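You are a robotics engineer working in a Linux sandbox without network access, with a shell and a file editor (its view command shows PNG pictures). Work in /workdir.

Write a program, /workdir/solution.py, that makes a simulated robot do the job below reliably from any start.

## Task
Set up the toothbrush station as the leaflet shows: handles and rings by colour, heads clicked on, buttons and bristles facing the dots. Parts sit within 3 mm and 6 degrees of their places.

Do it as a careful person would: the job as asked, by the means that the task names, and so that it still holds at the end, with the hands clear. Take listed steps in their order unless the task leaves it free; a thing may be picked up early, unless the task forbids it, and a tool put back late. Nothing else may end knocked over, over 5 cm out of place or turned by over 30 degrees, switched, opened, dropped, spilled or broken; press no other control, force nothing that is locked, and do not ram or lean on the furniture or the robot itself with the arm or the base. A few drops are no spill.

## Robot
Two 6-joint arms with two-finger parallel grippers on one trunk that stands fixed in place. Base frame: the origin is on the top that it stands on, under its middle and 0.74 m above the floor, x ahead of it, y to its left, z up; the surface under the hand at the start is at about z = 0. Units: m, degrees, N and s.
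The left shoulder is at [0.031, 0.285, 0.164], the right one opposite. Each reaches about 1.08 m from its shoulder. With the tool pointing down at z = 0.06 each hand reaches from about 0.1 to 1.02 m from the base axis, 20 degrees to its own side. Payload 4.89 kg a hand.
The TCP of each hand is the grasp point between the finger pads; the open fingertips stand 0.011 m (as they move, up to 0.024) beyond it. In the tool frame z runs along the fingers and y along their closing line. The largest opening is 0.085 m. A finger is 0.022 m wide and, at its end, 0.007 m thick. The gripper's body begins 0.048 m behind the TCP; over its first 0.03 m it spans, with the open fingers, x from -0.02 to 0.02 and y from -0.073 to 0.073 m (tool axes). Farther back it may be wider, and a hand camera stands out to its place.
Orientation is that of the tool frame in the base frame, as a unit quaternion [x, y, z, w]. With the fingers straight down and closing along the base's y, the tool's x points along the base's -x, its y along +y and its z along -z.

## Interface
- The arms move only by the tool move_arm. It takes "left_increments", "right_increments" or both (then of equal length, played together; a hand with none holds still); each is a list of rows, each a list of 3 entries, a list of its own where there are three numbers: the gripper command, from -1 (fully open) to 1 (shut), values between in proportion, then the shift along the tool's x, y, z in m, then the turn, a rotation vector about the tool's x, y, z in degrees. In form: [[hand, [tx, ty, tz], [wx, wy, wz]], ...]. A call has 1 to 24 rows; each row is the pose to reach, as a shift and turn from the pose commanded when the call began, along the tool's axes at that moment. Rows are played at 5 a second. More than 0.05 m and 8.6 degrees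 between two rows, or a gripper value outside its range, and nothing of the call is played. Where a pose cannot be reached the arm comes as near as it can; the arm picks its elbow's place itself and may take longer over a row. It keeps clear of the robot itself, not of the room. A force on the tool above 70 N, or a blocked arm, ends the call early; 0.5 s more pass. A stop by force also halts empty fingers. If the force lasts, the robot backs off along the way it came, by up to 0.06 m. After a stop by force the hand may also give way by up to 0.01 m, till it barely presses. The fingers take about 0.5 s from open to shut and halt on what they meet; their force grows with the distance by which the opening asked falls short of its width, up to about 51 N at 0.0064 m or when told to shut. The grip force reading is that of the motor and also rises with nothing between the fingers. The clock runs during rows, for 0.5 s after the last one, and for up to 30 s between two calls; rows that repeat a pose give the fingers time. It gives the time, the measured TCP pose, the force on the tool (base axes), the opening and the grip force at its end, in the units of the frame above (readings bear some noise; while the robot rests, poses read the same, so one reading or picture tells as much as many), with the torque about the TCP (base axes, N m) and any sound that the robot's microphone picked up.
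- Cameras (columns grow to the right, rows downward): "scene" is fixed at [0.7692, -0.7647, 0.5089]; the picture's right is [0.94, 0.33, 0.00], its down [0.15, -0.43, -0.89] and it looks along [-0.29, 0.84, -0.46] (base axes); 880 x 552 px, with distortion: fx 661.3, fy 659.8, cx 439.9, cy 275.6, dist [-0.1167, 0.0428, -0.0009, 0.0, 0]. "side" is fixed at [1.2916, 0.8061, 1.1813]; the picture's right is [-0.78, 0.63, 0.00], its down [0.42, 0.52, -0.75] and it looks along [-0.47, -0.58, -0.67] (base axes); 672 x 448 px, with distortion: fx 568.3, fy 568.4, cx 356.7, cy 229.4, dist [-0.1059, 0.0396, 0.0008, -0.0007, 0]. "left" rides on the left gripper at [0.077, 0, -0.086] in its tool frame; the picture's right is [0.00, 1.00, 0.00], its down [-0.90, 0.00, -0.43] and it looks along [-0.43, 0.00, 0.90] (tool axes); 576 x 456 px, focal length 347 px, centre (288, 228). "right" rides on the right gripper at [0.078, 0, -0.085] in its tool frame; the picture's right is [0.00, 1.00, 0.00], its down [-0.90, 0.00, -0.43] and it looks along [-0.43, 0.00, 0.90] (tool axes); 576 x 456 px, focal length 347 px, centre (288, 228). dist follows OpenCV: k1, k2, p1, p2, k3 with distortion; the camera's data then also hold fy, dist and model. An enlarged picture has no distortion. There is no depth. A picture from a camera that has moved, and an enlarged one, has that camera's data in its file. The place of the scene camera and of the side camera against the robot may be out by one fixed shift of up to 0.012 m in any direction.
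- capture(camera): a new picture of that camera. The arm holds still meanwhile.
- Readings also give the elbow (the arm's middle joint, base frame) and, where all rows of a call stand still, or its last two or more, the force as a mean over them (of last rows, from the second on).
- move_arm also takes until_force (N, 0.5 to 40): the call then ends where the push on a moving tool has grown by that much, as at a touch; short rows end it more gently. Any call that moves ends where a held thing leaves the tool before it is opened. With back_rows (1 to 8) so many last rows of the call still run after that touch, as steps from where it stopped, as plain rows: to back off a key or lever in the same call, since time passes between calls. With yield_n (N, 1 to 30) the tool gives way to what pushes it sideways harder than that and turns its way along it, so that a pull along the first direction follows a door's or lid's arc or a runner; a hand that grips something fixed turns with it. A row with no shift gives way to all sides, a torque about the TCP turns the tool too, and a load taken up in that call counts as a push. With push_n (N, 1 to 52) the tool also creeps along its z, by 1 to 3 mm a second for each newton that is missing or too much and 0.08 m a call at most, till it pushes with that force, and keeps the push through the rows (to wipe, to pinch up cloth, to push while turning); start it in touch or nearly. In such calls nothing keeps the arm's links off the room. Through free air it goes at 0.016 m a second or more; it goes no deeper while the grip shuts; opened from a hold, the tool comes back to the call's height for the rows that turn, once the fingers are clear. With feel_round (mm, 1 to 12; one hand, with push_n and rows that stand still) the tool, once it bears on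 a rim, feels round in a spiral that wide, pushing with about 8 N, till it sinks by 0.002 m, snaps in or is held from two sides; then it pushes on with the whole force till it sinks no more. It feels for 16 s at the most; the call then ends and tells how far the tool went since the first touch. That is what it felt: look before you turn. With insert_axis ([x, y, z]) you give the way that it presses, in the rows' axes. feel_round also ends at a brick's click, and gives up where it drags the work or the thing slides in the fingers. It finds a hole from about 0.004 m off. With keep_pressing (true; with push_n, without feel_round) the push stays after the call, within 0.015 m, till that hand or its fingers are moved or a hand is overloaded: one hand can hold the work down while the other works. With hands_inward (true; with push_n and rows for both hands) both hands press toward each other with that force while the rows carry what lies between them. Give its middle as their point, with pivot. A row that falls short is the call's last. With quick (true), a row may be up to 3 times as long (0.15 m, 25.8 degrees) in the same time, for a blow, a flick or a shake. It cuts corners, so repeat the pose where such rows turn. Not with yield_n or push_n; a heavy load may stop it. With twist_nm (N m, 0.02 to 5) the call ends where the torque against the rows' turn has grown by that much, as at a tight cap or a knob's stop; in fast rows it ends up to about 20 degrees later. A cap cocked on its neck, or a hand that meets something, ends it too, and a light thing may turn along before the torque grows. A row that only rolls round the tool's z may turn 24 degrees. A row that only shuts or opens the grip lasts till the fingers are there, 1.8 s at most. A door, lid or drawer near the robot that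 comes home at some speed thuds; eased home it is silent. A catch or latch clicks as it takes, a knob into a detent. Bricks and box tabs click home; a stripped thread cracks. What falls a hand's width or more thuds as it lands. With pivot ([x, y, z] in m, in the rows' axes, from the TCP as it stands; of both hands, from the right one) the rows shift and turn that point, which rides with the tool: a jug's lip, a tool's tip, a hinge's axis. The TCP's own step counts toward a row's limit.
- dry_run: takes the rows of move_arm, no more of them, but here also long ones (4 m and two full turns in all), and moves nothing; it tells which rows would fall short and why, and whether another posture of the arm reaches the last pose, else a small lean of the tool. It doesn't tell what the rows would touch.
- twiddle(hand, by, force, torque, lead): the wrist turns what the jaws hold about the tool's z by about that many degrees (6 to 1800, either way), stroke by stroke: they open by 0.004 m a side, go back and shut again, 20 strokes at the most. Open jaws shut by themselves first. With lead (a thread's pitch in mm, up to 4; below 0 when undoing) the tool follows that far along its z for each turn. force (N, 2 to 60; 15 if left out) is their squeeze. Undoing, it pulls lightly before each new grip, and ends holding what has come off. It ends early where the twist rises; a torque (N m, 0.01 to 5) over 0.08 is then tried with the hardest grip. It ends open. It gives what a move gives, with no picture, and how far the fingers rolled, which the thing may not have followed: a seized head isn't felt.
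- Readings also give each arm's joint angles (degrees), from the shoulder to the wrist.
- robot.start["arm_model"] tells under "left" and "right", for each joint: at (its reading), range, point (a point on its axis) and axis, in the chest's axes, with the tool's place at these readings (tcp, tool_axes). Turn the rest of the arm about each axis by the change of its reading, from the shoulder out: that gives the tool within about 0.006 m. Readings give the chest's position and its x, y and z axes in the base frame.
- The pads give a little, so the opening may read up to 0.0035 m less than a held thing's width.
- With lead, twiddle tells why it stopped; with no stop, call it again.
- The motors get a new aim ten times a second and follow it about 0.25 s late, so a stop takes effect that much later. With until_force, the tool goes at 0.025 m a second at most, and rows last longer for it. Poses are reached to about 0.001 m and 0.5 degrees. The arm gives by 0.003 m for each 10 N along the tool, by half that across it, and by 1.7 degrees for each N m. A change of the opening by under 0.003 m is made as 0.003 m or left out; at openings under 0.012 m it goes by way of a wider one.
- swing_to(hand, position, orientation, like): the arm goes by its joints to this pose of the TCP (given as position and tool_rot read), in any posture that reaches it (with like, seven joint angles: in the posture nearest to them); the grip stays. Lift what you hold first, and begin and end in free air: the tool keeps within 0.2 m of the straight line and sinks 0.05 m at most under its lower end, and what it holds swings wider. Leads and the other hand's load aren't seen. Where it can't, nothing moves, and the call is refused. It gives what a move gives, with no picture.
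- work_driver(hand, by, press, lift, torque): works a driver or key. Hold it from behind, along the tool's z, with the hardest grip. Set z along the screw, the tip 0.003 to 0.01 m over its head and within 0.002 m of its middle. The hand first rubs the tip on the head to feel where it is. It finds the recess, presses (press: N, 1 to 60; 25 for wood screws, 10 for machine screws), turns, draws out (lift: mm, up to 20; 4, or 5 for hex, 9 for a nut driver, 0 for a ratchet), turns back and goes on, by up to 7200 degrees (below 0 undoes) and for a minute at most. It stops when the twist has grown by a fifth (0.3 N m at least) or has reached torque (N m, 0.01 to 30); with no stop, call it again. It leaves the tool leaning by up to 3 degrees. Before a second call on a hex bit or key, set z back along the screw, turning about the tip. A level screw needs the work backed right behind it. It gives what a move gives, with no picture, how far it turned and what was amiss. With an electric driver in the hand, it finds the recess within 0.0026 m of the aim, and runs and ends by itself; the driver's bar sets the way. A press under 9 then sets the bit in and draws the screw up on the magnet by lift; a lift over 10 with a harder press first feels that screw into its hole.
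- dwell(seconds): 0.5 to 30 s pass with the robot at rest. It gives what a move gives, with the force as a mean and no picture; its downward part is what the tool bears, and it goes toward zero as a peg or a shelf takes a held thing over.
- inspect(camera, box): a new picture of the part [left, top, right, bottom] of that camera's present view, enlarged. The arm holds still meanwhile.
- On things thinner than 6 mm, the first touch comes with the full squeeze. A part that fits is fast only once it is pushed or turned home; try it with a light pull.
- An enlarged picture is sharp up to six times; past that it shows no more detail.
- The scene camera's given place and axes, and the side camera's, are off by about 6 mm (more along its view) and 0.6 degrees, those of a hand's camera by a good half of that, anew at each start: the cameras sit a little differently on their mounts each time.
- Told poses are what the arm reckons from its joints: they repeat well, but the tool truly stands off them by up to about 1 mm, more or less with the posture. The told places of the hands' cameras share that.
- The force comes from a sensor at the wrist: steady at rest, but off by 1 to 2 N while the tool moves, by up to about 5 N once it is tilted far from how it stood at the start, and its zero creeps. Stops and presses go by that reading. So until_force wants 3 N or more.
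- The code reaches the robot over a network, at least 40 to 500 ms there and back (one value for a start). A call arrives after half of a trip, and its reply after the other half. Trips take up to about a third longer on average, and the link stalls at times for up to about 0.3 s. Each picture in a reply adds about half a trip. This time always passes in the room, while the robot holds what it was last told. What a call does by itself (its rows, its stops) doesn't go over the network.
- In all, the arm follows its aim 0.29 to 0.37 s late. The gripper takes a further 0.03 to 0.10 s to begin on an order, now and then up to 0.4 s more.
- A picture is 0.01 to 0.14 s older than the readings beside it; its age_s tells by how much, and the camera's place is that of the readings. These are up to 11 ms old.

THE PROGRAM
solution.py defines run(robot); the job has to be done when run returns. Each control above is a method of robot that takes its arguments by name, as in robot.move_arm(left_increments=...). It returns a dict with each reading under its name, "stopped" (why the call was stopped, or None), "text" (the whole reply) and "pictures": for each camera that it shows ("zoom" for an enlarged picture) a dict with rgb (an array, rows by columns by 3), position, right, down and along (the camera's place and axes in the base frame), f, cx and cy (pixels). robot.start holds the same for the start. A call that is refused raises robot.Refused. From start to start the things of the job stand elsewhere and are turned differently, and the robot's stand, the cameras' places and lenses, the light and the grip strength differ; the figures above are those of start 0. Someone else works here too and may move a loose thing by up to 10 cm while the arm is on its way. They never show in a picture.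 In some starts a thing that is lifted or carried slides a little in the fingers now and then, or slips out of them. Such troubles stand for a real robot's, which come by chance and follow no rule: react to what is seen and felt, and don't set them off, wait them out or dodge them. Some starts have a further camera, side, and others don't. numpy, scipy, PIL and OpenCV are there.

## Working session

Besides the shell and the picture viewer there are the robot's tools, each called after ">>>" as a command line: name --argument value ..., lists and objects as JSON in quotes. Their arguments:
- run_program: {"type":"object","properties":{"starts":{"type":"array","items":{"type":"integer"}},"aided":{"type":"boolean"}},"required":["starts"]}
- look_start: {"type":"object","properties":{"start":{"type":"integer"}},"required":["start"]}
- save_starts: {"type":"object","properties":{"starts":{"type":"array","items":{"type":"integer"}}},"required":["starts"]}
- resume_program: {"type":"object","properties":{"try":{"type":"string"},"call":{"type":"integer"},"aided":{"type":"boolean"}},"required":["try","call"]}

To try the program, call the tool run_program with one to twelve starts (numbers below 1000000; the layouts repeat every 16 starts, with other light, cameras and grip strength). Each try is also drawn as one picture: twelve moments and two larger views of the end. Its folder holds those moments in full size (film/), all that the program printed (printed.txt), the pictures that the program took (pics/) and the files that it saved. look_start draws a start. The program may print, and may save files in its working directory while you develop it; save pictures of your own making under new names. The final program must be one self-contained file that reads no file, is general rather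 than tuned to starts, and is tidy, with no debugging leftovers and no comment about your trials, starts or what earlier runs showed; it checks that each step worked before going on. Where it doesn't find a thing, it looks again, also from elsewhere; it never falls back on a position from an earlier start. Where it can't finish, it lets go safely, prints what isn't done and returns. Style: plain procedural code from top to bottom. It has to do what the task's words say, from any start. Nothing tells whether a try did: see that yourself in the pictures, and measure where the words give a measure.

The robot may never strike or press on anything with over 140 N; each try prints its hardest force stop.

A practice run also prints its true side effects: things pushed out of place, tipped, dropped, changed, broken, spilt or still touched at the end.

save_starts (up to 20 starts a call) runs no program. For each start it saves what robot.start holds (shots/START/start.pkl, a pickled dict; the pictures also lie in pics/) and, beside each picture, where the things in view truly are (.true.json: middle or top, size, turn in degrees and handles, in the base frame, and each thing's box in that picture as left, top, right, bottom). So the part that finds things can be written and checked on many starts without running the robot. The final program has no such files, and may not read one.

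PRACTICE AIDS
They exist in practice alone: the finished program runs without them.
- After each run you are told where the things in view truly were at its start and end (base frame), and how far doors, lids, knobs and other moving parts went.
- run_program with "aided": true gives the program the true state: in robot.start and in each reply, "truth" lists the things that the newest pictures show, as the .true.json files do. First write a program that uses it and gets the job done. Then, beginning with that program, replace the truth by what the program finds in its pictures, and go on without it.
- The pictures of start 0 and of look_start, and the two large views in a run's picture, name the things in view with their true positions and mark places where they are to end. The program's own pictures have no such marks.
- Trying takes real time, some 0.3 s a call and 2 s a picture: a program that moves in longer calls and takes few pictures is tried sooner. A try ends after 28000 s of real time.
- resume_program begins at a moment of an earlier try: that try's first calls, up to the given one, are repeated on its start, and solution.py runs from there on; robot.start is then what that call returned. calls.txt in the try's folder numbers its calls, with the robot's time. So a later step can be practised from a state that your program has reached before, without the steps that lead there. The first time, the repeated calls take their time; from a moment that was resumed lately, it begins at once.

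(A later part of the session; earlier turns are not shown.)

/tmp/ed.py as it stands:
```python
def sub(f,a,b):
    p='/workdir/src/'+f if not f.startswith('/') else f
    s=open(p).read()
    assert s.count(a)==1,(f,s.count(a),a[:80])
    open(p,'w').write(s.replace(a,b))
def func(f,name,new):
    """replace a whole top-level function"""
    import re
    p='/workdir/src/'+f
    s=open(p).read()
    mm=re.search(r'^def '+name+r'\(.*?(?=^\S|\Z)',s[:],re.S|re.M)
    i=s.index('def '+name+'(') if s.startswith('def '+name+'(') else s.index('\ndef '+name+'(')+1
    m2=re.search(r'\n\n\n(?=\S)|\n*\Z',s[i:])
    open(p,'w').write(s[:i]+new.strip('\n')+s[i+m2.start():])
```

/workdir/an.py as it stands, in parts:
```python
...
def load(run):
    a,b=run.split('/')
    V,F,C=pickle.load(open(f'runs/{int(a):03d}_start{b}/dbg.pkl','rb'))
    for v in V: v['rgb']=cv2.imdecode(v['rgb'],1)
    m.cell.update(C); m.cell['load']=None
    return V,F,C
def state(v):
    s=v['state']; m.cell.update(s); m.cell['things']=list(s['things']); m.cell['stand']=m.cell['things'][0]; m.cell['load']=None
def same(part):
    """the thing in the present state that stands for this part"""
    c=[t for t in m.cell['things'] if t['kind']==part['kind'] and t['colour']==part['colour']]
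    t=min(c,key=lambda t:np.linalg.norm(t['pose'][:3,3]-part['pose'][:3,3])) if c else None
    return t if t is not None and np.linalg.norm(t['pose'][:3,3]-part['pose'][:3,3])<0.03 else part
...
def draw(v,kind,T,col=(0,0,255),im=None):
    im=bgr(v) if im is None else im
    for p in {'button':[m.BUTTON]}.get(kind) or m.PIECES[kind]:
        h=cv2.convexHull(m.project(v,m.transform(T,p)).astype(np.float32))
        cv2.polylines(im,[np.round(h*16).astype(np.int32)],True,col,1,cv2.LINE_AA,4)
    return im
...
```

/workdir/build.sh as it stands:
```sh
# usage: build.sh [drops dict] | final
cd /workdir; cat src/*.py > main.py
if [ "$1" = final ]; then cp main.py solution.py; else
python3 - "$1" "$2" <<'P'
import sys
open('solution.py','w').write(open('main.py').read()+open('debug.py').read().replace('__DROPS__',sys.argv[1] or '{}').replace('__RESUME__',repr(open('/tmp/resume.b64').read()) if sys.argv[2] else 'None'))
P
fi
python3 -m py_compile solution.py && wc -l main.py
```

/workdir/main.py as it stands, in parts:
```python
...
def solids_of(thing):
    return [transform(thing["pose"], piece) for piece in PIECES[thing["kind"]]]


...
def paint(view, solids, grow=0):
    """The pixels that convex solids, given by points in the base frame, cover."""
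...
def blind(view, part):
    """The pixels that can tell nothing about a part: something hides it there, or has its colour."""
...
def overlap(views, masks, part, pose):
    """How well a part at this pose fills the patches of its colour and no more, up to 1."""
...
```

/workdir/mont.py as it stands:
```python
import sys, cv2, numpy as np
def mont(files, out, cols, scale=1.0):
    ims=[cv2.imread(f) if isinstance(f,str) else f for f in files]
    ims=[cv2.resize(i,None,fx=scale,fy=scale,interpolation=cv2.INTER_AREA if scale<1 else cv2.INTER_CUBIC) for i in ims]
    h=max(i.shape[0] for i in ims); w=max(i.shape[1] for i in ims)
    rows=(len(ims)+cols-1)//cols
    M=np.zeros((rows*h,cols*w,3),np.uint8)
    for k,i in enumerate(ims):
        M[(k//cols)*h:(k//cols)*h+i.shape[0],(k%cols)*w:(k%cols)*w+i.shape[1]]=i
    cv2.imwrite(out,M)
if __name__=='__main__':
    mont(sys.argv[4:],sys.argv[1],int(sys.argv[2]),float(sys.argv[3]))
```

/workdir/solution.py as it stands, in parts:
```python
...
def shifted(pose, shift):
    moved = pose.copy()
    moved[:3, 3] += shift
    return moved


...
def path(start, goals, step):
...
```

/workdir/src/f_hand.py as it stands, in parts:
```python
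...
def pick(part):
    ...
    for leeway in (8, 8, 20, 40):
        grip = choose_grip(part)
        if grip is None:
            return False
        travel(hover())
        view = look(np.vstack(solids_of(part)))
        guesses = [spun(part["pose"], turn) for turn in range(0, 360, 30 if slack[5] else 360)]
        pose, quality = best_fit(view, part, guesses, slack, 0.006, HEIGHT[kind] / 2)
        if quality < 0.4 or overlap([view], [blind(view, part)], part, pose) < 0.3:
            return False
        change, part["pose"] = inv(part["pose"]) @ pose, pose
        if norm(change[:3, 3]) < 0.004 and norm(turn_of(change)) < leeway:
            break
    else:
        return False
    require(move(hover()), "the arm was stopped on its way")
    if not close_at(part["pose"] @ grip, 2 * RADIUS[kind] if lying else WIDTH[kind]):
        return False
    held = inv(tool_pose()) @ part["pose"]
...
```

>>> run_program --starts '[83,86,88,90,93,97,110,119]' --aided true

```text
start 83: the program ran to its end; ended at 1216 s after 652 calls; force stops 0; side effects: none; picture: runs/027_start83/film.png
truly, at the start (base frame, m): charging stand middle [0.537, -0.121, 0.025], turned 91.0 degrees; toothbrush handle middle [0.546, -0.411, 0.084], turned 116.0 degrees; marker ring middle [0.393, -0.152, 0.018], turned 91.0 degrees; toothbrush handle middle [0.436, -0.412, 0.084], turned 51.0 degrees; marker ring middle [0.391, -0.04, 0.018], turned 91.0 degrees; toothbrush handle middle [0.545, -0.336, 0.084], turned 91.0 degrees; marker ring middle [0.393, -0.208, 0.018], turned 91.0 degrees; toothbrush handle middle [0.435, -0.337, 0.084], turned 146.0 degrees; marker ring middle [0.392, -0.096, 0.018], turned 91.0 degrees; brush head middle [0.556, 0.079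, 0.047], turned 91.0 degrees; brush head middle [0.555, 0.154, 0.047], turned 91.0 degrees; brush head middle [0.456, 0.078, 0.047], turned 91.0 degrees; brush head middle [0.455, 0.153, 0.047], turned 91.0 degrees; blue work board middle [0.507, -0.121, 0.01], turned 91.0 degrees; leaflet middle [0.201, -0.061, 0.133], turned 95.0 degrees; peg middle [0.425, 0.4, 0.008], turned 80.0 degrees
truly, at the end (base frame, m): charging stand middle [0.538, -0.121, 0.025], turned 91.0 degrees; toothbrush handle middle [0.535, -0.21, 0.1], turned 90.0 degrees; marker ring middle [0.534, -0.21, 0.153], turned 68.0 degrees; toothbrush handle middle [0.533, -0.15, 0.1], turned 92.0 degrees; marker ring middle [0.532, -0.15, 0.153], turned 91.0 degrees; toothbrush handle middle [0.533, -0.091, 0.1], turned 90.0 degrees; marker ring middle [0.533, -0.092, 0.153], turned 107.0 degrees; toothbrush handle middle [0.532, -0.031, 0.1], turned 91.0 degrees; marker ring middle [0.532, -0.031, 0.153], turned 91.0 degrees; brush head middle [0.536, -0.21, 0.196], turned 91.0 degrees; brush head middle [0.535, -0.15, 0.196], turned 91.0 degrees; brush head middle [0.534, -0.031, 0.196], turned 91.0 degrees; brush head middle [0.535, -0.091, 0.196], turned 91.0 degrees; blue work board middle [0.507, -0.121, 0.01], turned 91.0 degrees; peg middle [0.425, 0.4, 0.008], turned 80.0 degrees; peg tray middle [0.31, 0.41, 0.015], turned 90.0 degrees
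injected drop handle pink at x -0.085
The handle of the pink brush: it slipped out of the fingers.
injected drop ring yellow at x -0.084
The ring of the yellow brush: it slipped out of the fingers.
injected drop ring teal at x -0.131
The ring of the teal brush: it slipped out of the fingers.
injected drop head white at x -0.083
The head of the yellow brush: it slipped out of the fingers.
injected drop head white at x -0.089
The head of the teal brush: it slipped out of the fingers.
The station is set up.

start 86: the program ran to its end; ended at 1018 s after 592 calls; force stops 0; side effects: none; picture: runs/027_start86/film.png
truly, at the start (base frame, m): charging stand middle [0.535, -0.077, 0.025], turned 90.0 degrees; toothbrush handle middle [0.542, -0.367, 0.084], turned 115.0 degrees; marker ring middle [0.39, -0.107, 0.018], turned 90.0 degrees; toothbrush handle middle [0.432, -0.367, 0.084], turned 50.0 degrees; marker ring middle [0.39, 0.005, 0.018], turned 90.0 degrees; toothbrush handle middle [0.542, -0.292, 0.084], turned 90.0 degrees; marker ring middle [0.391, -0.163, 0.018], turned 90.0 degrees; toothbrush handle middle [0.432, -0.292, 0.084], turned 145.0 degrees; marker ring middle [0.39, -0.051, 0.018], turned 90.0 degrees; brush head middle [0.556, 0.123, 0.047], turned 90.0 degrees; brush head middle [0.556, 0.198, 0.047], turned 90.0 degrees; brush head middle [0.456, 0.123, 0.047], turned 90.0 degrees; brush head middle [0.456, 0.198, 0.047], turned 90.0 degrees; blue work board middle [0.505, -0.077, 0.01], turned 90.0 degrees; leaflet middle [0.203, -0.103, 0.133], turned 87.0 degrees; blue pyjama top middle [0.291, -0.592, 0.036], its own corners (two of the hem, then the upper outer ends) [[0.296, -0.671, 0.005], [0.286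, -0.599, 0.005], [0.389, -0.543, 0.005], [0.214, -0.647, 0.005]], the middle of its top edge [0.312, -0.508, 0.009], 20% lying open
truly, at the end (base frame, m): charging stand middle [0.535, -0.077, 0.025], turned 90.0 degrees; toothbrush handle middle [0.531, -0.166, 0.1], turned 91.0 degrees; marker ring middle [0.531, -0.166, 0.153], turned 90.0 degrees; toothbrush handle middle [0.531, -0.107, 0.1], turned 92.0 degrees; marker ring middle [0.531, -0.107, 0.153], turned 91.0 degrees; toothbrush handle middle [0.53, -0.048, 0.1], turned 91.0 degrees; marker ring middle [0.531, -0.048, 0.153], turned 89.0 degrees; toothbrush handle middle [0.53, 0.013, 0.1], turned 91.0 degrees; marker ring middle [0.53, 0.013, 0.153], turned 90.0 degrees; brush head middle [0.532, -0.048, 0.197], turned 90.0 degrees; brush head middle [0.533, -0.166, 0.196], turned 90.0 degrees; brush head middle [0.532, 0.013, 0.196], turned 90.0 degrees; brush head middle [0.533, -0.107, 0.196], turned 90.0 degrees; blue work board middle [0.505, -0.077, 0.01], turned 90.0 degrees; peg middle [0.425, 0.4, 0.008], turned 80.0 degrees; peg tray middle [0.31, 0.41, 0.015], turned 90.0 degrees
injected drop handle yellow at x -0.085
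The handle of the yellow brush: it slipped out of the fingers.
injected drop handle teal at x -0.074
The handle of the teal brush: it slipped out of the fingers.
injected drop ring yellow at x -0.085
The ring of the yellow brush: it slipped out of the fingers.
injected drop head white at x -0.085
The head of the yellow brush: it slipped out of the fingers.
The station is set up.

start 88: the program ran to its end; ended at 1538 s after 792 calls; force stops 0; side effects: none; picture: runs/027_start88/film.png
truly, at the start (base frame, m): charging stand middle [0.544, -0.112, 0.025], turned 93.0 degrees; toothbrush handle middle [0.562, -0.402, 0.084], turned 118.0 degrees; marker ring middle [0.4, -0.148, 0.018], turned 93.0 degrees; toothbrush handle middle [0.452, -0.407, 0.084], turned 53.0 degrees; marker ring middle [0.395, -0.036, 0.018], turned 93.0 degrees; toothbrush handle middle [0.558, -0.327, 0.084], turned 93.0 degrees; marker ring middle [0.403, -0.204, 0.018], turned 93.0 degrees; toothbrush handle middle [0.449, -0.332, 0.084], turned 148.0 degrees; marker ring middle [0.398, -0.092, 0.018], turned 93.0 degrees; brush head middle [0.557, 0.088, 0.047], turned 93.0 degrees; brush head middle [0.553, 0.163, 0.047], turned 93.0 degrees; brush head middle [0.457, 0.084, 0.047], turned 93.0 degrees; brush head middle [0.454, 0.159, 0.047], turned 93.0 degrees; blue work board middle [0.514, -0.114, 0.01], turned 93.0 degrees; leaflet middle [0.219, -0.149, 0.133], turned 91.0 degrees; blue pyjama top middle [0.291, -0.592, 0.036], its own corners (two of the hem, then the upper outer ends) [[0.296, -0.671, 0.005], [0.286, -0.599, 0.005], [0.389, -0.543, 0.005], [0.214, -0.647, 0.005]], the middle of its top edge [0.312, -0.508, 0.009], 20% lying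 open
truly, at the end (base frame, m): charging stand middle [0.544, -0.112, 0.025], turned 93.0 degrees; toothbrush handle middle [0.543, -0.201, 0.1], turned 93.0 degrees; marker ring middle [0.543, -0.202, 0.153], turned 113.0 degrees; toothbrush handle middle [0.54, -0.143, 0.1], turned 92.0 degrees; marker ring middle [0.539, -0.143, 0.153], turned 93.0 degrees; toothbrush handle middle [0.537, -0.083, 0.1], turned 92.0 degrees; marker ring middle [0.537, -0.082, 0.153], turned 92.0 degrees; toothbrush handle middle [0.535, -0.023, 0.1], turned 94.0 degrees; marker ring middle [0.535, -0.023, 0.153], turned 62.0 degrees; brush head middle [0.537, -0.023, 0.196], turned 91.0 degrees; brush head middle [0.545, -0.201, 0.196], turned 92.0 degrees; brush head middle [0.539, -0.082, 0.196], turned 94.0 degrees; brush head middle [0.542, -0.143, 0.196], turned 92.0 degrees; blue work board middle [0.514, -0.114, 0.01], turned 93.0 degrees; peg middle [0.425, 0.4, 0.008], turned 80.0 degrees; peg tray middle [0.31, 0.41, 0.015], turned 90.0 degrees
injected drop handle yellow at x -0.032
The handle of the yellow brush: it slipped out of the fingers.
injected drop ring purple at x -0.138
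The ring of the purple brush: it slipped out of the fingers.
injected drop ring purple at x -0.086
The ring of the purple brush: it slipped out of the fingers.
The ring of the teal brush: it slipped out of the fingers.
The ring of the teal brush: it slipped out of the fingers.
The ring of the teal brush: it slipped out of the fingers.
injected drop head white at x -0.075
The head of the purple brush: it slipped out of the fingers.
injected drop head white at x -0.085
The head of the purple brush: it slipped out of the fingers.
The head of the pink brush: it slipped out of the fingers.
The station is set up.

start 90: the program ran to its end; ended at 991 s after 530 calls; force stops 0; side effects: none; picture: runs/027_start90/film.png
truly, at the start (base frame, m): charging stand middle [0.539, -0.052, 0.025], turned 93.0 degrees; toothbrush handle middle [0.557, -0.342, 0.084], turned 118.0 degrees; marker ring middle [0.395, -0.088, 0.018], turned 93.0 degrees; toothbrush handle middle [0.447, -0.347, 0.084], turned 53.0 degrees; marker ring middle [0.39, 0.024, 0.018], turned 93.0 degrees; toothbrush handle middle [0.553, -0.267, 0.084], turned 93.0 degrees; marker ring middle [0.398, -0.144, 0.018], turned 93.0 degrees; toothbrush handle middle [0.444, -0.272, 0.084], turned 148.0 degrees; marker ring middle [0.392, -0.032, 0.018], turned 93.0 degrees; brush head middle [0.551, 0.149, 0.047], turned 93.0 degrees; brush head middle [0.548, 0.224, 0.047], turned 93.0 degrees; brush head middle [0.451, 0.144, 0.047], turned 93.0 degrees; brush head middle [0.448, 0.219, 0.047], turned 93.0 degrees; blue work board middle [0.509, -0.053, 0.01], turned 93.0 degrees; peg middle [0.425, 0.4, 0.008], turned 80.0 degrees; leaflet middle [0.204, -0.075, 0.133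], turned 91.0 degrees
truly, at the end (base frame, m): charging stand middle [0.539, -0.052, 0.025], turned 93.0 degrees; toothbrush handle middle [0.538, -0.141, 0.1], turned 94.0 degrees; marker ring middle [0.538, -0.141, 0.153], turned 93.0 degrees; toothbrush handle middle [0.536, -0.083, 0.1], turned 93.0 degrees; marker ring middle [0.536, -0.083, 0.153], turned 93.0 degrees; toothbrush handle middle [0.533, -0.022, 0.1], turned 92.0 degrees; marker ring middle [0.534, -0.021, 0.153], turned 93.0 degrees; toothbrush handle middle [0.53, 0.038, 0.1], turned 93.0 degrees; marker ring middle [0.53, 0.038, 0.153], turned 103.0 degrees; brush head middle [0.535, -0.022, 0.196], turned 94.0 degrees; brush head middle [0.54, -0.141, 0.196], turned 94.0 degrees; brush head middle [0.532, 0.038, 0.196], turned 93.0 degrees; brush head middle [0.538, -0.083, 0.196], turned 93.0 degrees; blue work board middle [0.509, -0.053, 0.01], turned 93.0 degrees; peg middle [0.425, 0.4, 0.008], turned 80.0 degrees; peg tray middle [0.31, 0.41, 0.015], turned 90.0 degrees
injected drop handle yellow at x -0.02
The handle of the yellow brush: it slipped out of the fingers.
injected drop ring purple at x -0.121
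The ring of the purple brush: it slipped out of the fingers.
injected drop ring purple at x -0.085
The ring of the purple brush: it slipped out of the fingers.
injected drop head white at x 0.025
The head of the yellow brush: it slipped out of the fingers.
The station is set up.

start 93: the program ran to its end; ended at 1265 s after 568 calls; force stops 0; side effects: none; picture: runs/027_start93/film.png
truly, at the start (base frame, m): charging stand middle [0.546, -0.085, 0.025], turned 92.0 degrees; toothbrush handle middle [0.562, -0.375, 0.084], turned 117.0 degrees; marker ring middle [0.402, -0.12, 0.018], turned 92.0 degrees; toothbrush handle middle [0.452, -0.379, 0.084], turned 52.0 degrees; marker ring middle [0.398, -0.008, 0.018], turned 92.0 degrees; toothbrush handle middle [0.559, -0.3, 0.084], turned 92.0 degrees; marker ring middle [0.404, -0.176, 0.018], turned 92.0 degrees; toothbrush handle middle [0.449, -0.304, 0.084], turned 147.0 degrees; marker ring middle [0.4, -0.064, 0.018], turned 92.0 degrees; brush head middle [0.56, 0.115, 0.047], turned 92.0 degrees; brush head middle [0.557, 0.19, 0.047], turned 92.0 degrees; brush head middle [0.46, 0.111, 0.047], turned 92.0 degrees; brush head middle [0.457, 0.186, 0.047], turned 92.0 degrees; blue work board middle [0.516, -0.087, 0.01], turned 92.0 degrees; blue pyjama top middle [0.291, -0.592, 0.036], its own corners (two of the hem, then the upper outer ends) [[0.296, -0.671, 0.005], [0.286, -0.599, 0.005], [0.389, -0.543, 0.005], [0.214, -0.647, 0.005]], the middle of its top edge [0.312, -0.508, 0.009], 20% lying open; peg middle [0.425, 0.4, 0.008], turned 80.0 degrees
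truly, at the end (base frame, m): charging stand middle [0.546, -0.085, 0.025], turned 92.0 degrees; toothbrush handle middle [0.544, -0.175, 0.1], turned 92.0 degrees; marker ring middle [0.544, -0.175, 0.153], turned 92.0 degrees; toothbrush handle middle [0.543, -0.115, 0.1], turned 93.0 degrees; marker ring middle [0.543, -0.114, 0.153], turned 92.0 degrees; toothbrush handle middle [0.54, -0.056, 0.1], turned 92.0 degrees; marker ring middle [0.541, -0.056, 0.153], turned 92.0 degrees; toothbrush handle middle [0.538, 0.006, 0.1], turned 93.0 degrees; marker ring middle [0.538, 0.006, 0.153], turned 125.0 degrees; brush head middle [0.542, -0.056, 0.196], turned 92.0 degrees; brush head middle [0.545, -0.175, 0.196], turned 92.0 degrees; brush head middle [0.54, 0.006, 0.196], turned 93.0 degrees; brush head middle [0.545, -0.114, 0.196], turned 92.0 degrees; blue work board middle [0.516, -0.086, 0.01], turned 92.0 degrees; peg middle [0.425, 0.4, 0.008], turned 80.0 degrees; peg tray middle [0.31, 0.41, 0.015], turned 90.0 degrees
injected drop handle teal at x -0.075
The handle of the teal brush: it slipped out of the fingers.
injected drop ring purple at x -0.084
The ring of the purple brush: it slipped out of the fingers.
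injected drop ring purple at x -0.084
The ring of the purple brush: it slipped out of the fingers.
injected drop head white at x -0.085
The head of the purple brush: it slipped out of the fingers.
The station is set up.

start 97: the program ran to its end; ended at 941 s after 513 calls; force stops 0; side effects: none; picture: runs/027_start97/film.png
truly, at the start (base frame, m): charging stand middle [0.536, -0.113, 0.025], turned 90.0 degrees; toothbrush handle middle [0.54, -0.403, 0.084], turned 115.0 degrees; marker ring middle [0.391, -0.142, 0.018], turned 90.0 degrees; toothbrush handle middle [0.43, -0.403, 0.084], turned 50.0 degrees; marker ring middle [0.391, -0.03, 0.018], turned 90.0 degrees; toothbrush handle middle [0.54, -0.328, 0.084], turned 90.0 degrees; marker ring middle [0.391, -0.198, 0.018], turned 90.0 degrees; toothbrush handle middle [0.43, -0.328, 0.084], turned 145.0 degrees; marker ring middle [0.391, -0.086, 0.018], turned 90.0 degrees; brush head middle [0.559, 0.087, 0.047], turned 90.0 degrees; brush head middle [0.559, 0.162, 0.047], turned 90.0 degrees; brush head middle [0.459, 0.087, 0.047], turned 90.0 degrees; brush head middle [0.459, 0.162, 0.047], turned 90.0 degrees; leaflet middle [0.208, -0.156, 0.133], turned 92.0 degrees; blue work board middle [0.506, -0.113, 0.01], turned 90.0 degrees; blue pyjama top middle [0.291, -0.592, 0.036], its own corners (two of the hem, then the upper outer ends) [[0.296, -0.671, 0.005], [0.286, -0.599, 0.005], [0.389, -0.543, 0.005], [0.214, -0.647, 0.005]], the middle of its top edge [0.312, -0.508, 0.009], 20% lying open
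truly, at the end (base frame, m): charging stand middle [0.536, -0.113, 0.025], turned 90.0 degrees; toothbrush handle middle [0.531, -0.204, 0.1], turned 91.0 degrees; marker ring middle [0.531, -0.204, 0.153], turned 90.0 degrees; toothbrush handle middle [0.532, -0.144, 0.1], turned 90.0 degrees; marker ring middle [0.531, -0.144, 0.153], turned 90.0 degrees; toothbrush handle middle [0.531, -0.084, 0.1], turned 90.0 degrees; marker ring middle [0.531, -0.084, 0.153], turned 90.0 degrees; toothbrush handle middle [0.532, -0.024, 0.1], turned 90.0 degrees; marker ring middle [0.532, -0.024, 0.153], turned 89.0 degrees; brush head middle [0.534, -0.024, 0.196], turned 90.0 degrees; brush head middle [0.534, -0.144, 0.196], turned 91.0 degrees; brush head middle [0.533, -0.084, 0.196], turned 90.0 degrees; brush head middle [0.533, -0.204, 0.196], turned 90.0 degrees; blue work board middle [0.506, -0.113, 0.01], turned 90.0 degrees; peg middle [0.425, 0.4, 0.008], turned 80.0 degrees; peg tray middle [0.31, 0.41, 0.015], turned 90.0 degrees
injected drop handle yellow at x -0.005
The handle of the yellow brush: it slipped out of the fingers.
injected drop handle teal at x -0.054
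The handle of the teal brush: it slipped out of the fingers.
The station is set up.

start 110: the program ran to its end; ended at 1032 s after 573 calls; force stops 0; side effects: none; picture: runs/027_start110/film.png
truly, at the start (base frame, m): charging stand middle [0.544, -0.083, 0.025], turned 91.0 degrees; toothbrush handle middle [0.552, -0.373, 0.084], turned 116.0 degrees; marker ring middle [0.399, -0.114, 0.018], turned 91.0 degrees; toothbrush handle middle [0.442, -0.375, 0.084], turned 51.0 degrees; marker ring middle [0.398, -0.002, 0.018], turned 91.0 degrees; toothbrush handle middle [0.551, -0.298, 0.084], turned 91.0 degrees; marker ring middle [0.4, -0.17, 0.018], turned 91.0 degrees; toothbrush handle middle [0.441, -0.3, 0.084], turned 146.0 degrees; marker ring middle [0.399, -0.058, 0.018], turned 91.0 degrees; brush head middle [0.564, 0.117, 0.047], turned 91.0 degrees; brush head middle [0.563, 0.192, 0.047], turned 91.0 degrees; brush head middle [0.464, 0.116, 0.047], turned 91.0 degrees; brush head middle [0.463, 0.191, 0.047], turned 91.0 degrees; blue work board middle [0.514, -0.084, 0.01], turned 91.0 degrees; peg middle [0.425, 0.4, 0.008], turned 80.0 degrees; leaflet middle [0.231, -0.119, 0.133], turned 89.0 degrees
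truly, at the end (base frame, m): charging stand middle [0.544, -0.083, 0.025], turned 91.0 degrees; toothbrush handle middle [0.54, -0.174, 0.1], turned 91.0 degrees; marker ring middle [0.541, -0.174, 0.153], turned 91.0 degrees; toothbrush handle middle [0.54, -0.114, 0.1], turned 91.0 degrees; marker ring middle [0.54, -0.114, 0.153], turned 91.0 degrees; toothbrush handle middle [0.54, -0.053, 0.1], turned 90.0 degrees; marker ring middle [0.54, -0.053, 0.153], turned 178.0 degrees; toothbrush handle middle [0.538, 0.006, 0.1], turned 91.0 degrees; marker ring middle [0.538, 0.006, 0.153], turned 158.0 degrees; brush head middle [0.54, 0.006, 0.196], turned 91.0 degrees; brush head middle [0.542, -0.175, 0.196], turned 90.0 degrees; brush head middle [0.542, -0.053, 0.196], turned 91.0 degrees; brush head middle [0.542, -0.114, 0.196], turned 90.0 degrees; blue work board middle [0.514, -0.084, 0.01], turned 91.0 degrees; peg middle [0.425, 0.4, 0.008], turned 80.0 degrees; peg tray middle [0.31, 0.41, 0.015], turned 90.0 degrees
injected drop ring purple at x -0.13
The ring of the purple brush: it slipped out of the fingers.
injected drop ring purple at x -0.111
The ring of the purple brush: it slipped out of the fingers.
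The ring of the yellow brush: it slipped out of the fingers.
injected drop head white at x -0.077
The head of the purple brush: it slipped out of the fingers.
injected drop head white at x -0.078
The head of the purple brush: it slipped out of the fingers.
The station is set up.

start 119: the program ran to its end; ended at 1579 s after 761 calls; force stops 0; side effects: none; picture: runs/027_start119/film.png
truly, at the start (base frame, m): charging stand middle [0.545, -0.063, 0.025], turned 91.0 degrees; toothbrush handle middle [0.556, -0.353, 0.084], turned 116.0 degrees; marker ring middle [0.401, -0.095, 0.018], turned 91.0 degrees; toothbrush handle middle [0.446, -0.355, 0.084], turned 51.0 degrees; marker ring middle [0.398, 0.017, 0.018], turned 91.0 degrees; toothbrush handle middle [0.555, -0.278, 0.084], turned 91.0 degrees; marker ring middle [0.402, -0.151, 0.018], turned 91.0 degrees; toothbrush handle middle [0.445, -0.28, 0.084], turned 146.0 degrees; marker ring middle [0.399, -0.039, 0.018], turned 91.0 degrees; brush head middle [0.562, 0.138, 0.047], turned 91.0 degrees; brush head middle [0.561, 0.213, 0.047], turned 91.0 degrees; brush head middle [0.462, 0.135, 0.047], turned 91.0 degrees; brush head middle [0.461, 0.21, 0.047], turned 91.0 degrees; blue work board middle [0.515, -0.063, 0.01], turned 91.0 degrees; leaflet middle [0.22, -0.114, 0.133], turned 90.0 degrees; peg middle [0.425, 0.4, 0.008], turned 80.0 degrees
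truly, at the end (base frame, m): charging stand middle [0.545, -0.063, 0.025], turned 91.0 degrees; toothbrush handle middle [0.542, -0.154, 0.1], turned 93.0 degrees; marker ring middle [0.542, -0.153, 0.153], turned 91.0 degrees; toothbrush handle middle [0.541, -0.092, 0.1], turned 91.0 degrees; marker ring middle [0.541, -0.092, 0.153], turned 179.0 degrees; toothbrush handle middle [0.539, -0.033, 0.1], turned 91.0 degrees; marker ring middle [0.539, -0.033, 0.153], turned 91.0 degrees; toothbrush handle middle [0.538, 0.026, 0.1], turned 91.0 degrees; marker ring middle [0.538, 0.026, 0.153], turned 91.0 degrees; brush head middle [0.541, -0.033, 0.196], turned 91.0 degrees; brush head middle [0.543, -0.092, 0.196], turned 91.0 degrees; brush head middle [0.54, 0.026, 0.196], turned 91.0 degrees; brush head middle [0.543, -0.154, 0.196], turned 92.0 degrees; blue work board middle [0.515, -0.063, 0.01], turned 91.0 degrees; peg middle [0.425, 0.4, 0.008], turned 80.0 degrees; peg tray middle [0.31, 0.41, 0.015], turned 90.0 degrees
injected drop handle teal at x -0.071
The handle of the teal brush: it slipped out of the fingers.
injected drop handle teal at x -0.07
The handle of the teal brush: it slipped out of the fingers.
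injected drop ring pink at x -0.125
The ring of the pink brush: it slipped out of the fingers.
injected drop ring pink at x -0.056
The ring of the pink brush: it slipped out of the fingers.
injected drop head white at x -0.079
The head of the pink brush: it slipped out of the fingers.
injected drop head white at x -0.056
The head of the pink brush: it slipped out of the fingers.
The head of the teal brush: it can't be gripped.
The head of the teal brush: it can't be gripped.
The head of the teal brush: it can't be gripped.
The head of the teal brush: it can't be gripped.
The station is set up.
```

```bash
cd /workdir; F=runs/027_start119/dbg.txt; n=$(grep -n "do_step head 0 0" $F | cut -d: -f1); sed -n "$n,\$p" $F | grep "do_step\|< choose_grip\|best#.* pick\|< close_at\|drag\|LET GO\|force': 6.*stopped" | sed 's/stopped in row [0-9]* (right hand): //; s/the force on the tool changed by as much.*/TOUCH/' | cut -c1-170 | head -22; sed -n "$n,\$p" $F | grep -A8 -m1 "> look_closer" | grep explain | cut -c1-150 | head -2
echo; F=runs/027_start88/dbg.txt; n=$(grep -n "do_step ring 0 0" $F | cut -d: -f1); sed -n "$n,\$p" $F | grep -B0 "best#.*check_hold.*ring\|FAIL play\|left the tool" | cut -c1-165 | head -9
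```

```text
> do_step head 0 0 cpu 34
< choose_grip [-10.0 0.0 80.4] yaw 180.0 tilt 156.0
  best#466 pick v[138] head white q=0.97 [487.8 -92.3 8.0] yaw 13.3 tilt 0.0 d=[ 1.  -0.2  0. ] r=[ 0.   0.  13.4] | err [ 0.8  0.2 -0.5] dyaw 16.3 tilt 0 [0.97, 0.97, 0.
!! LET GO it can't be gripped
> do_step head 0 1 cpu 34
< choose_grip [-10.0 0.0 80.4] yaw 180.0 tilt 156.0
  best#500 pick v[149] head white q=1.00 [487.5 -92.4 8.0] yaw 4.2 tilt 0.0 d=[ 0.6 -0.1  0. ] r=[0.  0.  3.3] | err [ 0.5 -0.3 -0.5] dyaw 7.2 tilt 0 [1.0, 1.0, 1.0, 1.0,
!! LET GO it can't be gripped
> do_step head 0 2 cpu 36
< choose_grip [-10.0 0.0 80.4] yaw 180.0 tilt 156.0
  best#534 pick v[160] head white q=0.98 [487.6 -92.6 8.0] yaw -2.9 tilt 0.0 d=[ 0.7 -0.2  0. ] r=[ 0.   0.  -3.7] | err [ 0.6 -0.7 -0.5] dyaw 0.1 tilt 0 [0.98, 0.96, 0.9
!! LET GO it can't be gripped
> do_step head 0 3 cpu 38
< choose_grip [-10.0 0.0 80.4] yaw 180.0 tilt 156.0
  best#568 pick v[171] head white q=0.99 [487.6 -92.4 8.0] yaw 5.5 tilt 0.0 d=[ 0.8 -0.1  0. ] r=[0.  0.  5.4] | err [ 0.5 -0.2 -0.5] dyaw 8.5 tilt 0 [0.99, 0.98, 0.98, 0
!! LET GO it can't be gripped
> do_step head 0 4 cpu 40
< choose_grip [-10.0 0.0 80.4] yaw 180.0 tilt 156.0
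  best#602 pick v[182] head white q=0.98 [487.3 -92.3 8.0] yaw 1.1 tilt 0.0 d=[ 0.3 -0.1  0. ] r=[0.  0.  0.9] | err [ 0.3 -0.3 -0.5] dyaw 4.1 tilt 0 [0.98, 0.98, 0.98, 0
> drag_clear cpu 41
< drag_clear True
< choose_grip [21.7 -0.0 -2.2] yaw -180.0 tilt 60.0
  explain v136 head white n=11997 score=0.88 [486.9 -92.1 8.0] yaw -0.0 tilt 0.0 | err [-0.1 -0.1 -0.5] dyaw 3.0 tilt 0

  best#268 check_hold v[86] ring teal q=0.97 [399.8 -147.8 53.8] yaw -87.6 tilt 0.7 d=[-0.2  0.3  0.1] r=[0.  0.6 0. ] | err [-0.2  0.1 -0.2] dyaw -90.6 tilt 0 [0.97
--
!! FAIL play it slipped out of the fingers
  t696 [ 500.7 -203.2  236.7] lean 0 roll -82 sw 10 F[0.0, 0.3, -0.2] w0.0  ['heard: thud', 'stopped in row 11 (right hand): the held thing left the tool; the comman
--
  best#309 check_hold v[96] ring teal q=1.00 [478.5 -204.1 47.6] yaw -162.4 tilt 0.3 d=[-0.4  0.2  0.1] r=[-0.  -0.2 -0. ] | err [-0.5 -0.1 -0.4] dyaw 109.6 tilt 0 [
--
!! FAIL play it slipped out of the fingers
  t746 [ 456.1 -210.9   76.4] lean 24 roll -97 sw -4 F[-0.6, -0.5, -0.3] w0.0  ['stopped in row 13 (right hand): the held thing left the tool; the commanded pose is 
```

```bash
cd /workdir; python3 - <<'P'
from an import *
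V,F,C=load('27/119'); ims=[]
for i in (466,500,534,568,602):
    who,vs,part,p0,slack,a,k,T,q=F[i]; v=V[vs[0]]; state(v); p=same(part); b=m.blind(v,p)
    print(i,'q %.2f ov %.2f'%(q,m.overlap([v],[b],p,T)), 'seen share %.2f'%((m.paint(v,m.solids_of(dict(p,pose=T)))&(1-b)).sum()/m.paint(v,m.solids_of(dict(p,pose=T))).sum()))
im=draw(v,'head',T); im2=im.copy(); im2[b>0]//=3
mont([im,im2],'m1.png',2,0.7)
P
```

```text
466 q 0.97 ov 0.13 seen share 0.26
500 q 1.00 ov 0.15 seen share 0.27
534 q 0.98 ov 0.14 seen share 0.26
568 q 0.99 ov 0.15 seen share 0.27
602 q 0.98 ov 0.16 seen share 0.27
```

View /workdir/m1.png

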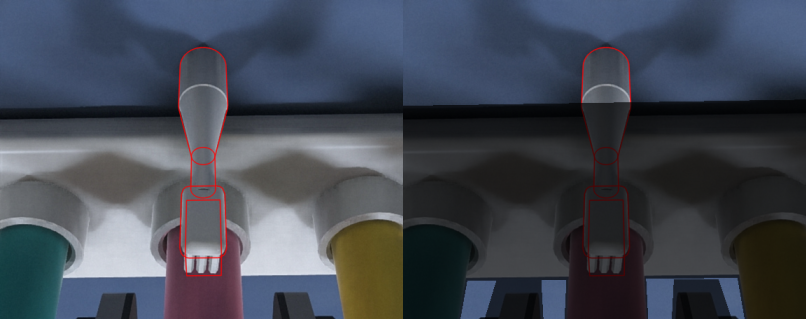

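```bash
cd /workdir; python3 - <<'P'
import sys; sys.path.insert(0,'/tmp')
from ed import *
sub('f_hand.py','''        if quality < 0.4 or overlap([view], [blind(view, part)], part, pose) < 0.3:
            return False
''','''        showing = overlap([view], [blind(view, part)], part, pose)
        if quality < 0.4 or showing < (0.05 if quality > 0.85 else 0.3):
            return False
        if showing < 0.3:
            # Enough of it shows to tell its place, but not how it is turned.
            pose = shifted(part["pose"], (pose - part["pose"])[:3, 3])
''')
P
bash build.sh final; cp solution.py /tmp/final_c.py; md5sum solution.py; awk 'length>120' solution.py | wc -l; grep -c "truth\|pickle\|open(" solution.py
```

```text
1507 main.py
14bf997aaa430bace1df215e06ccc7ee  solution.py
0
0
```

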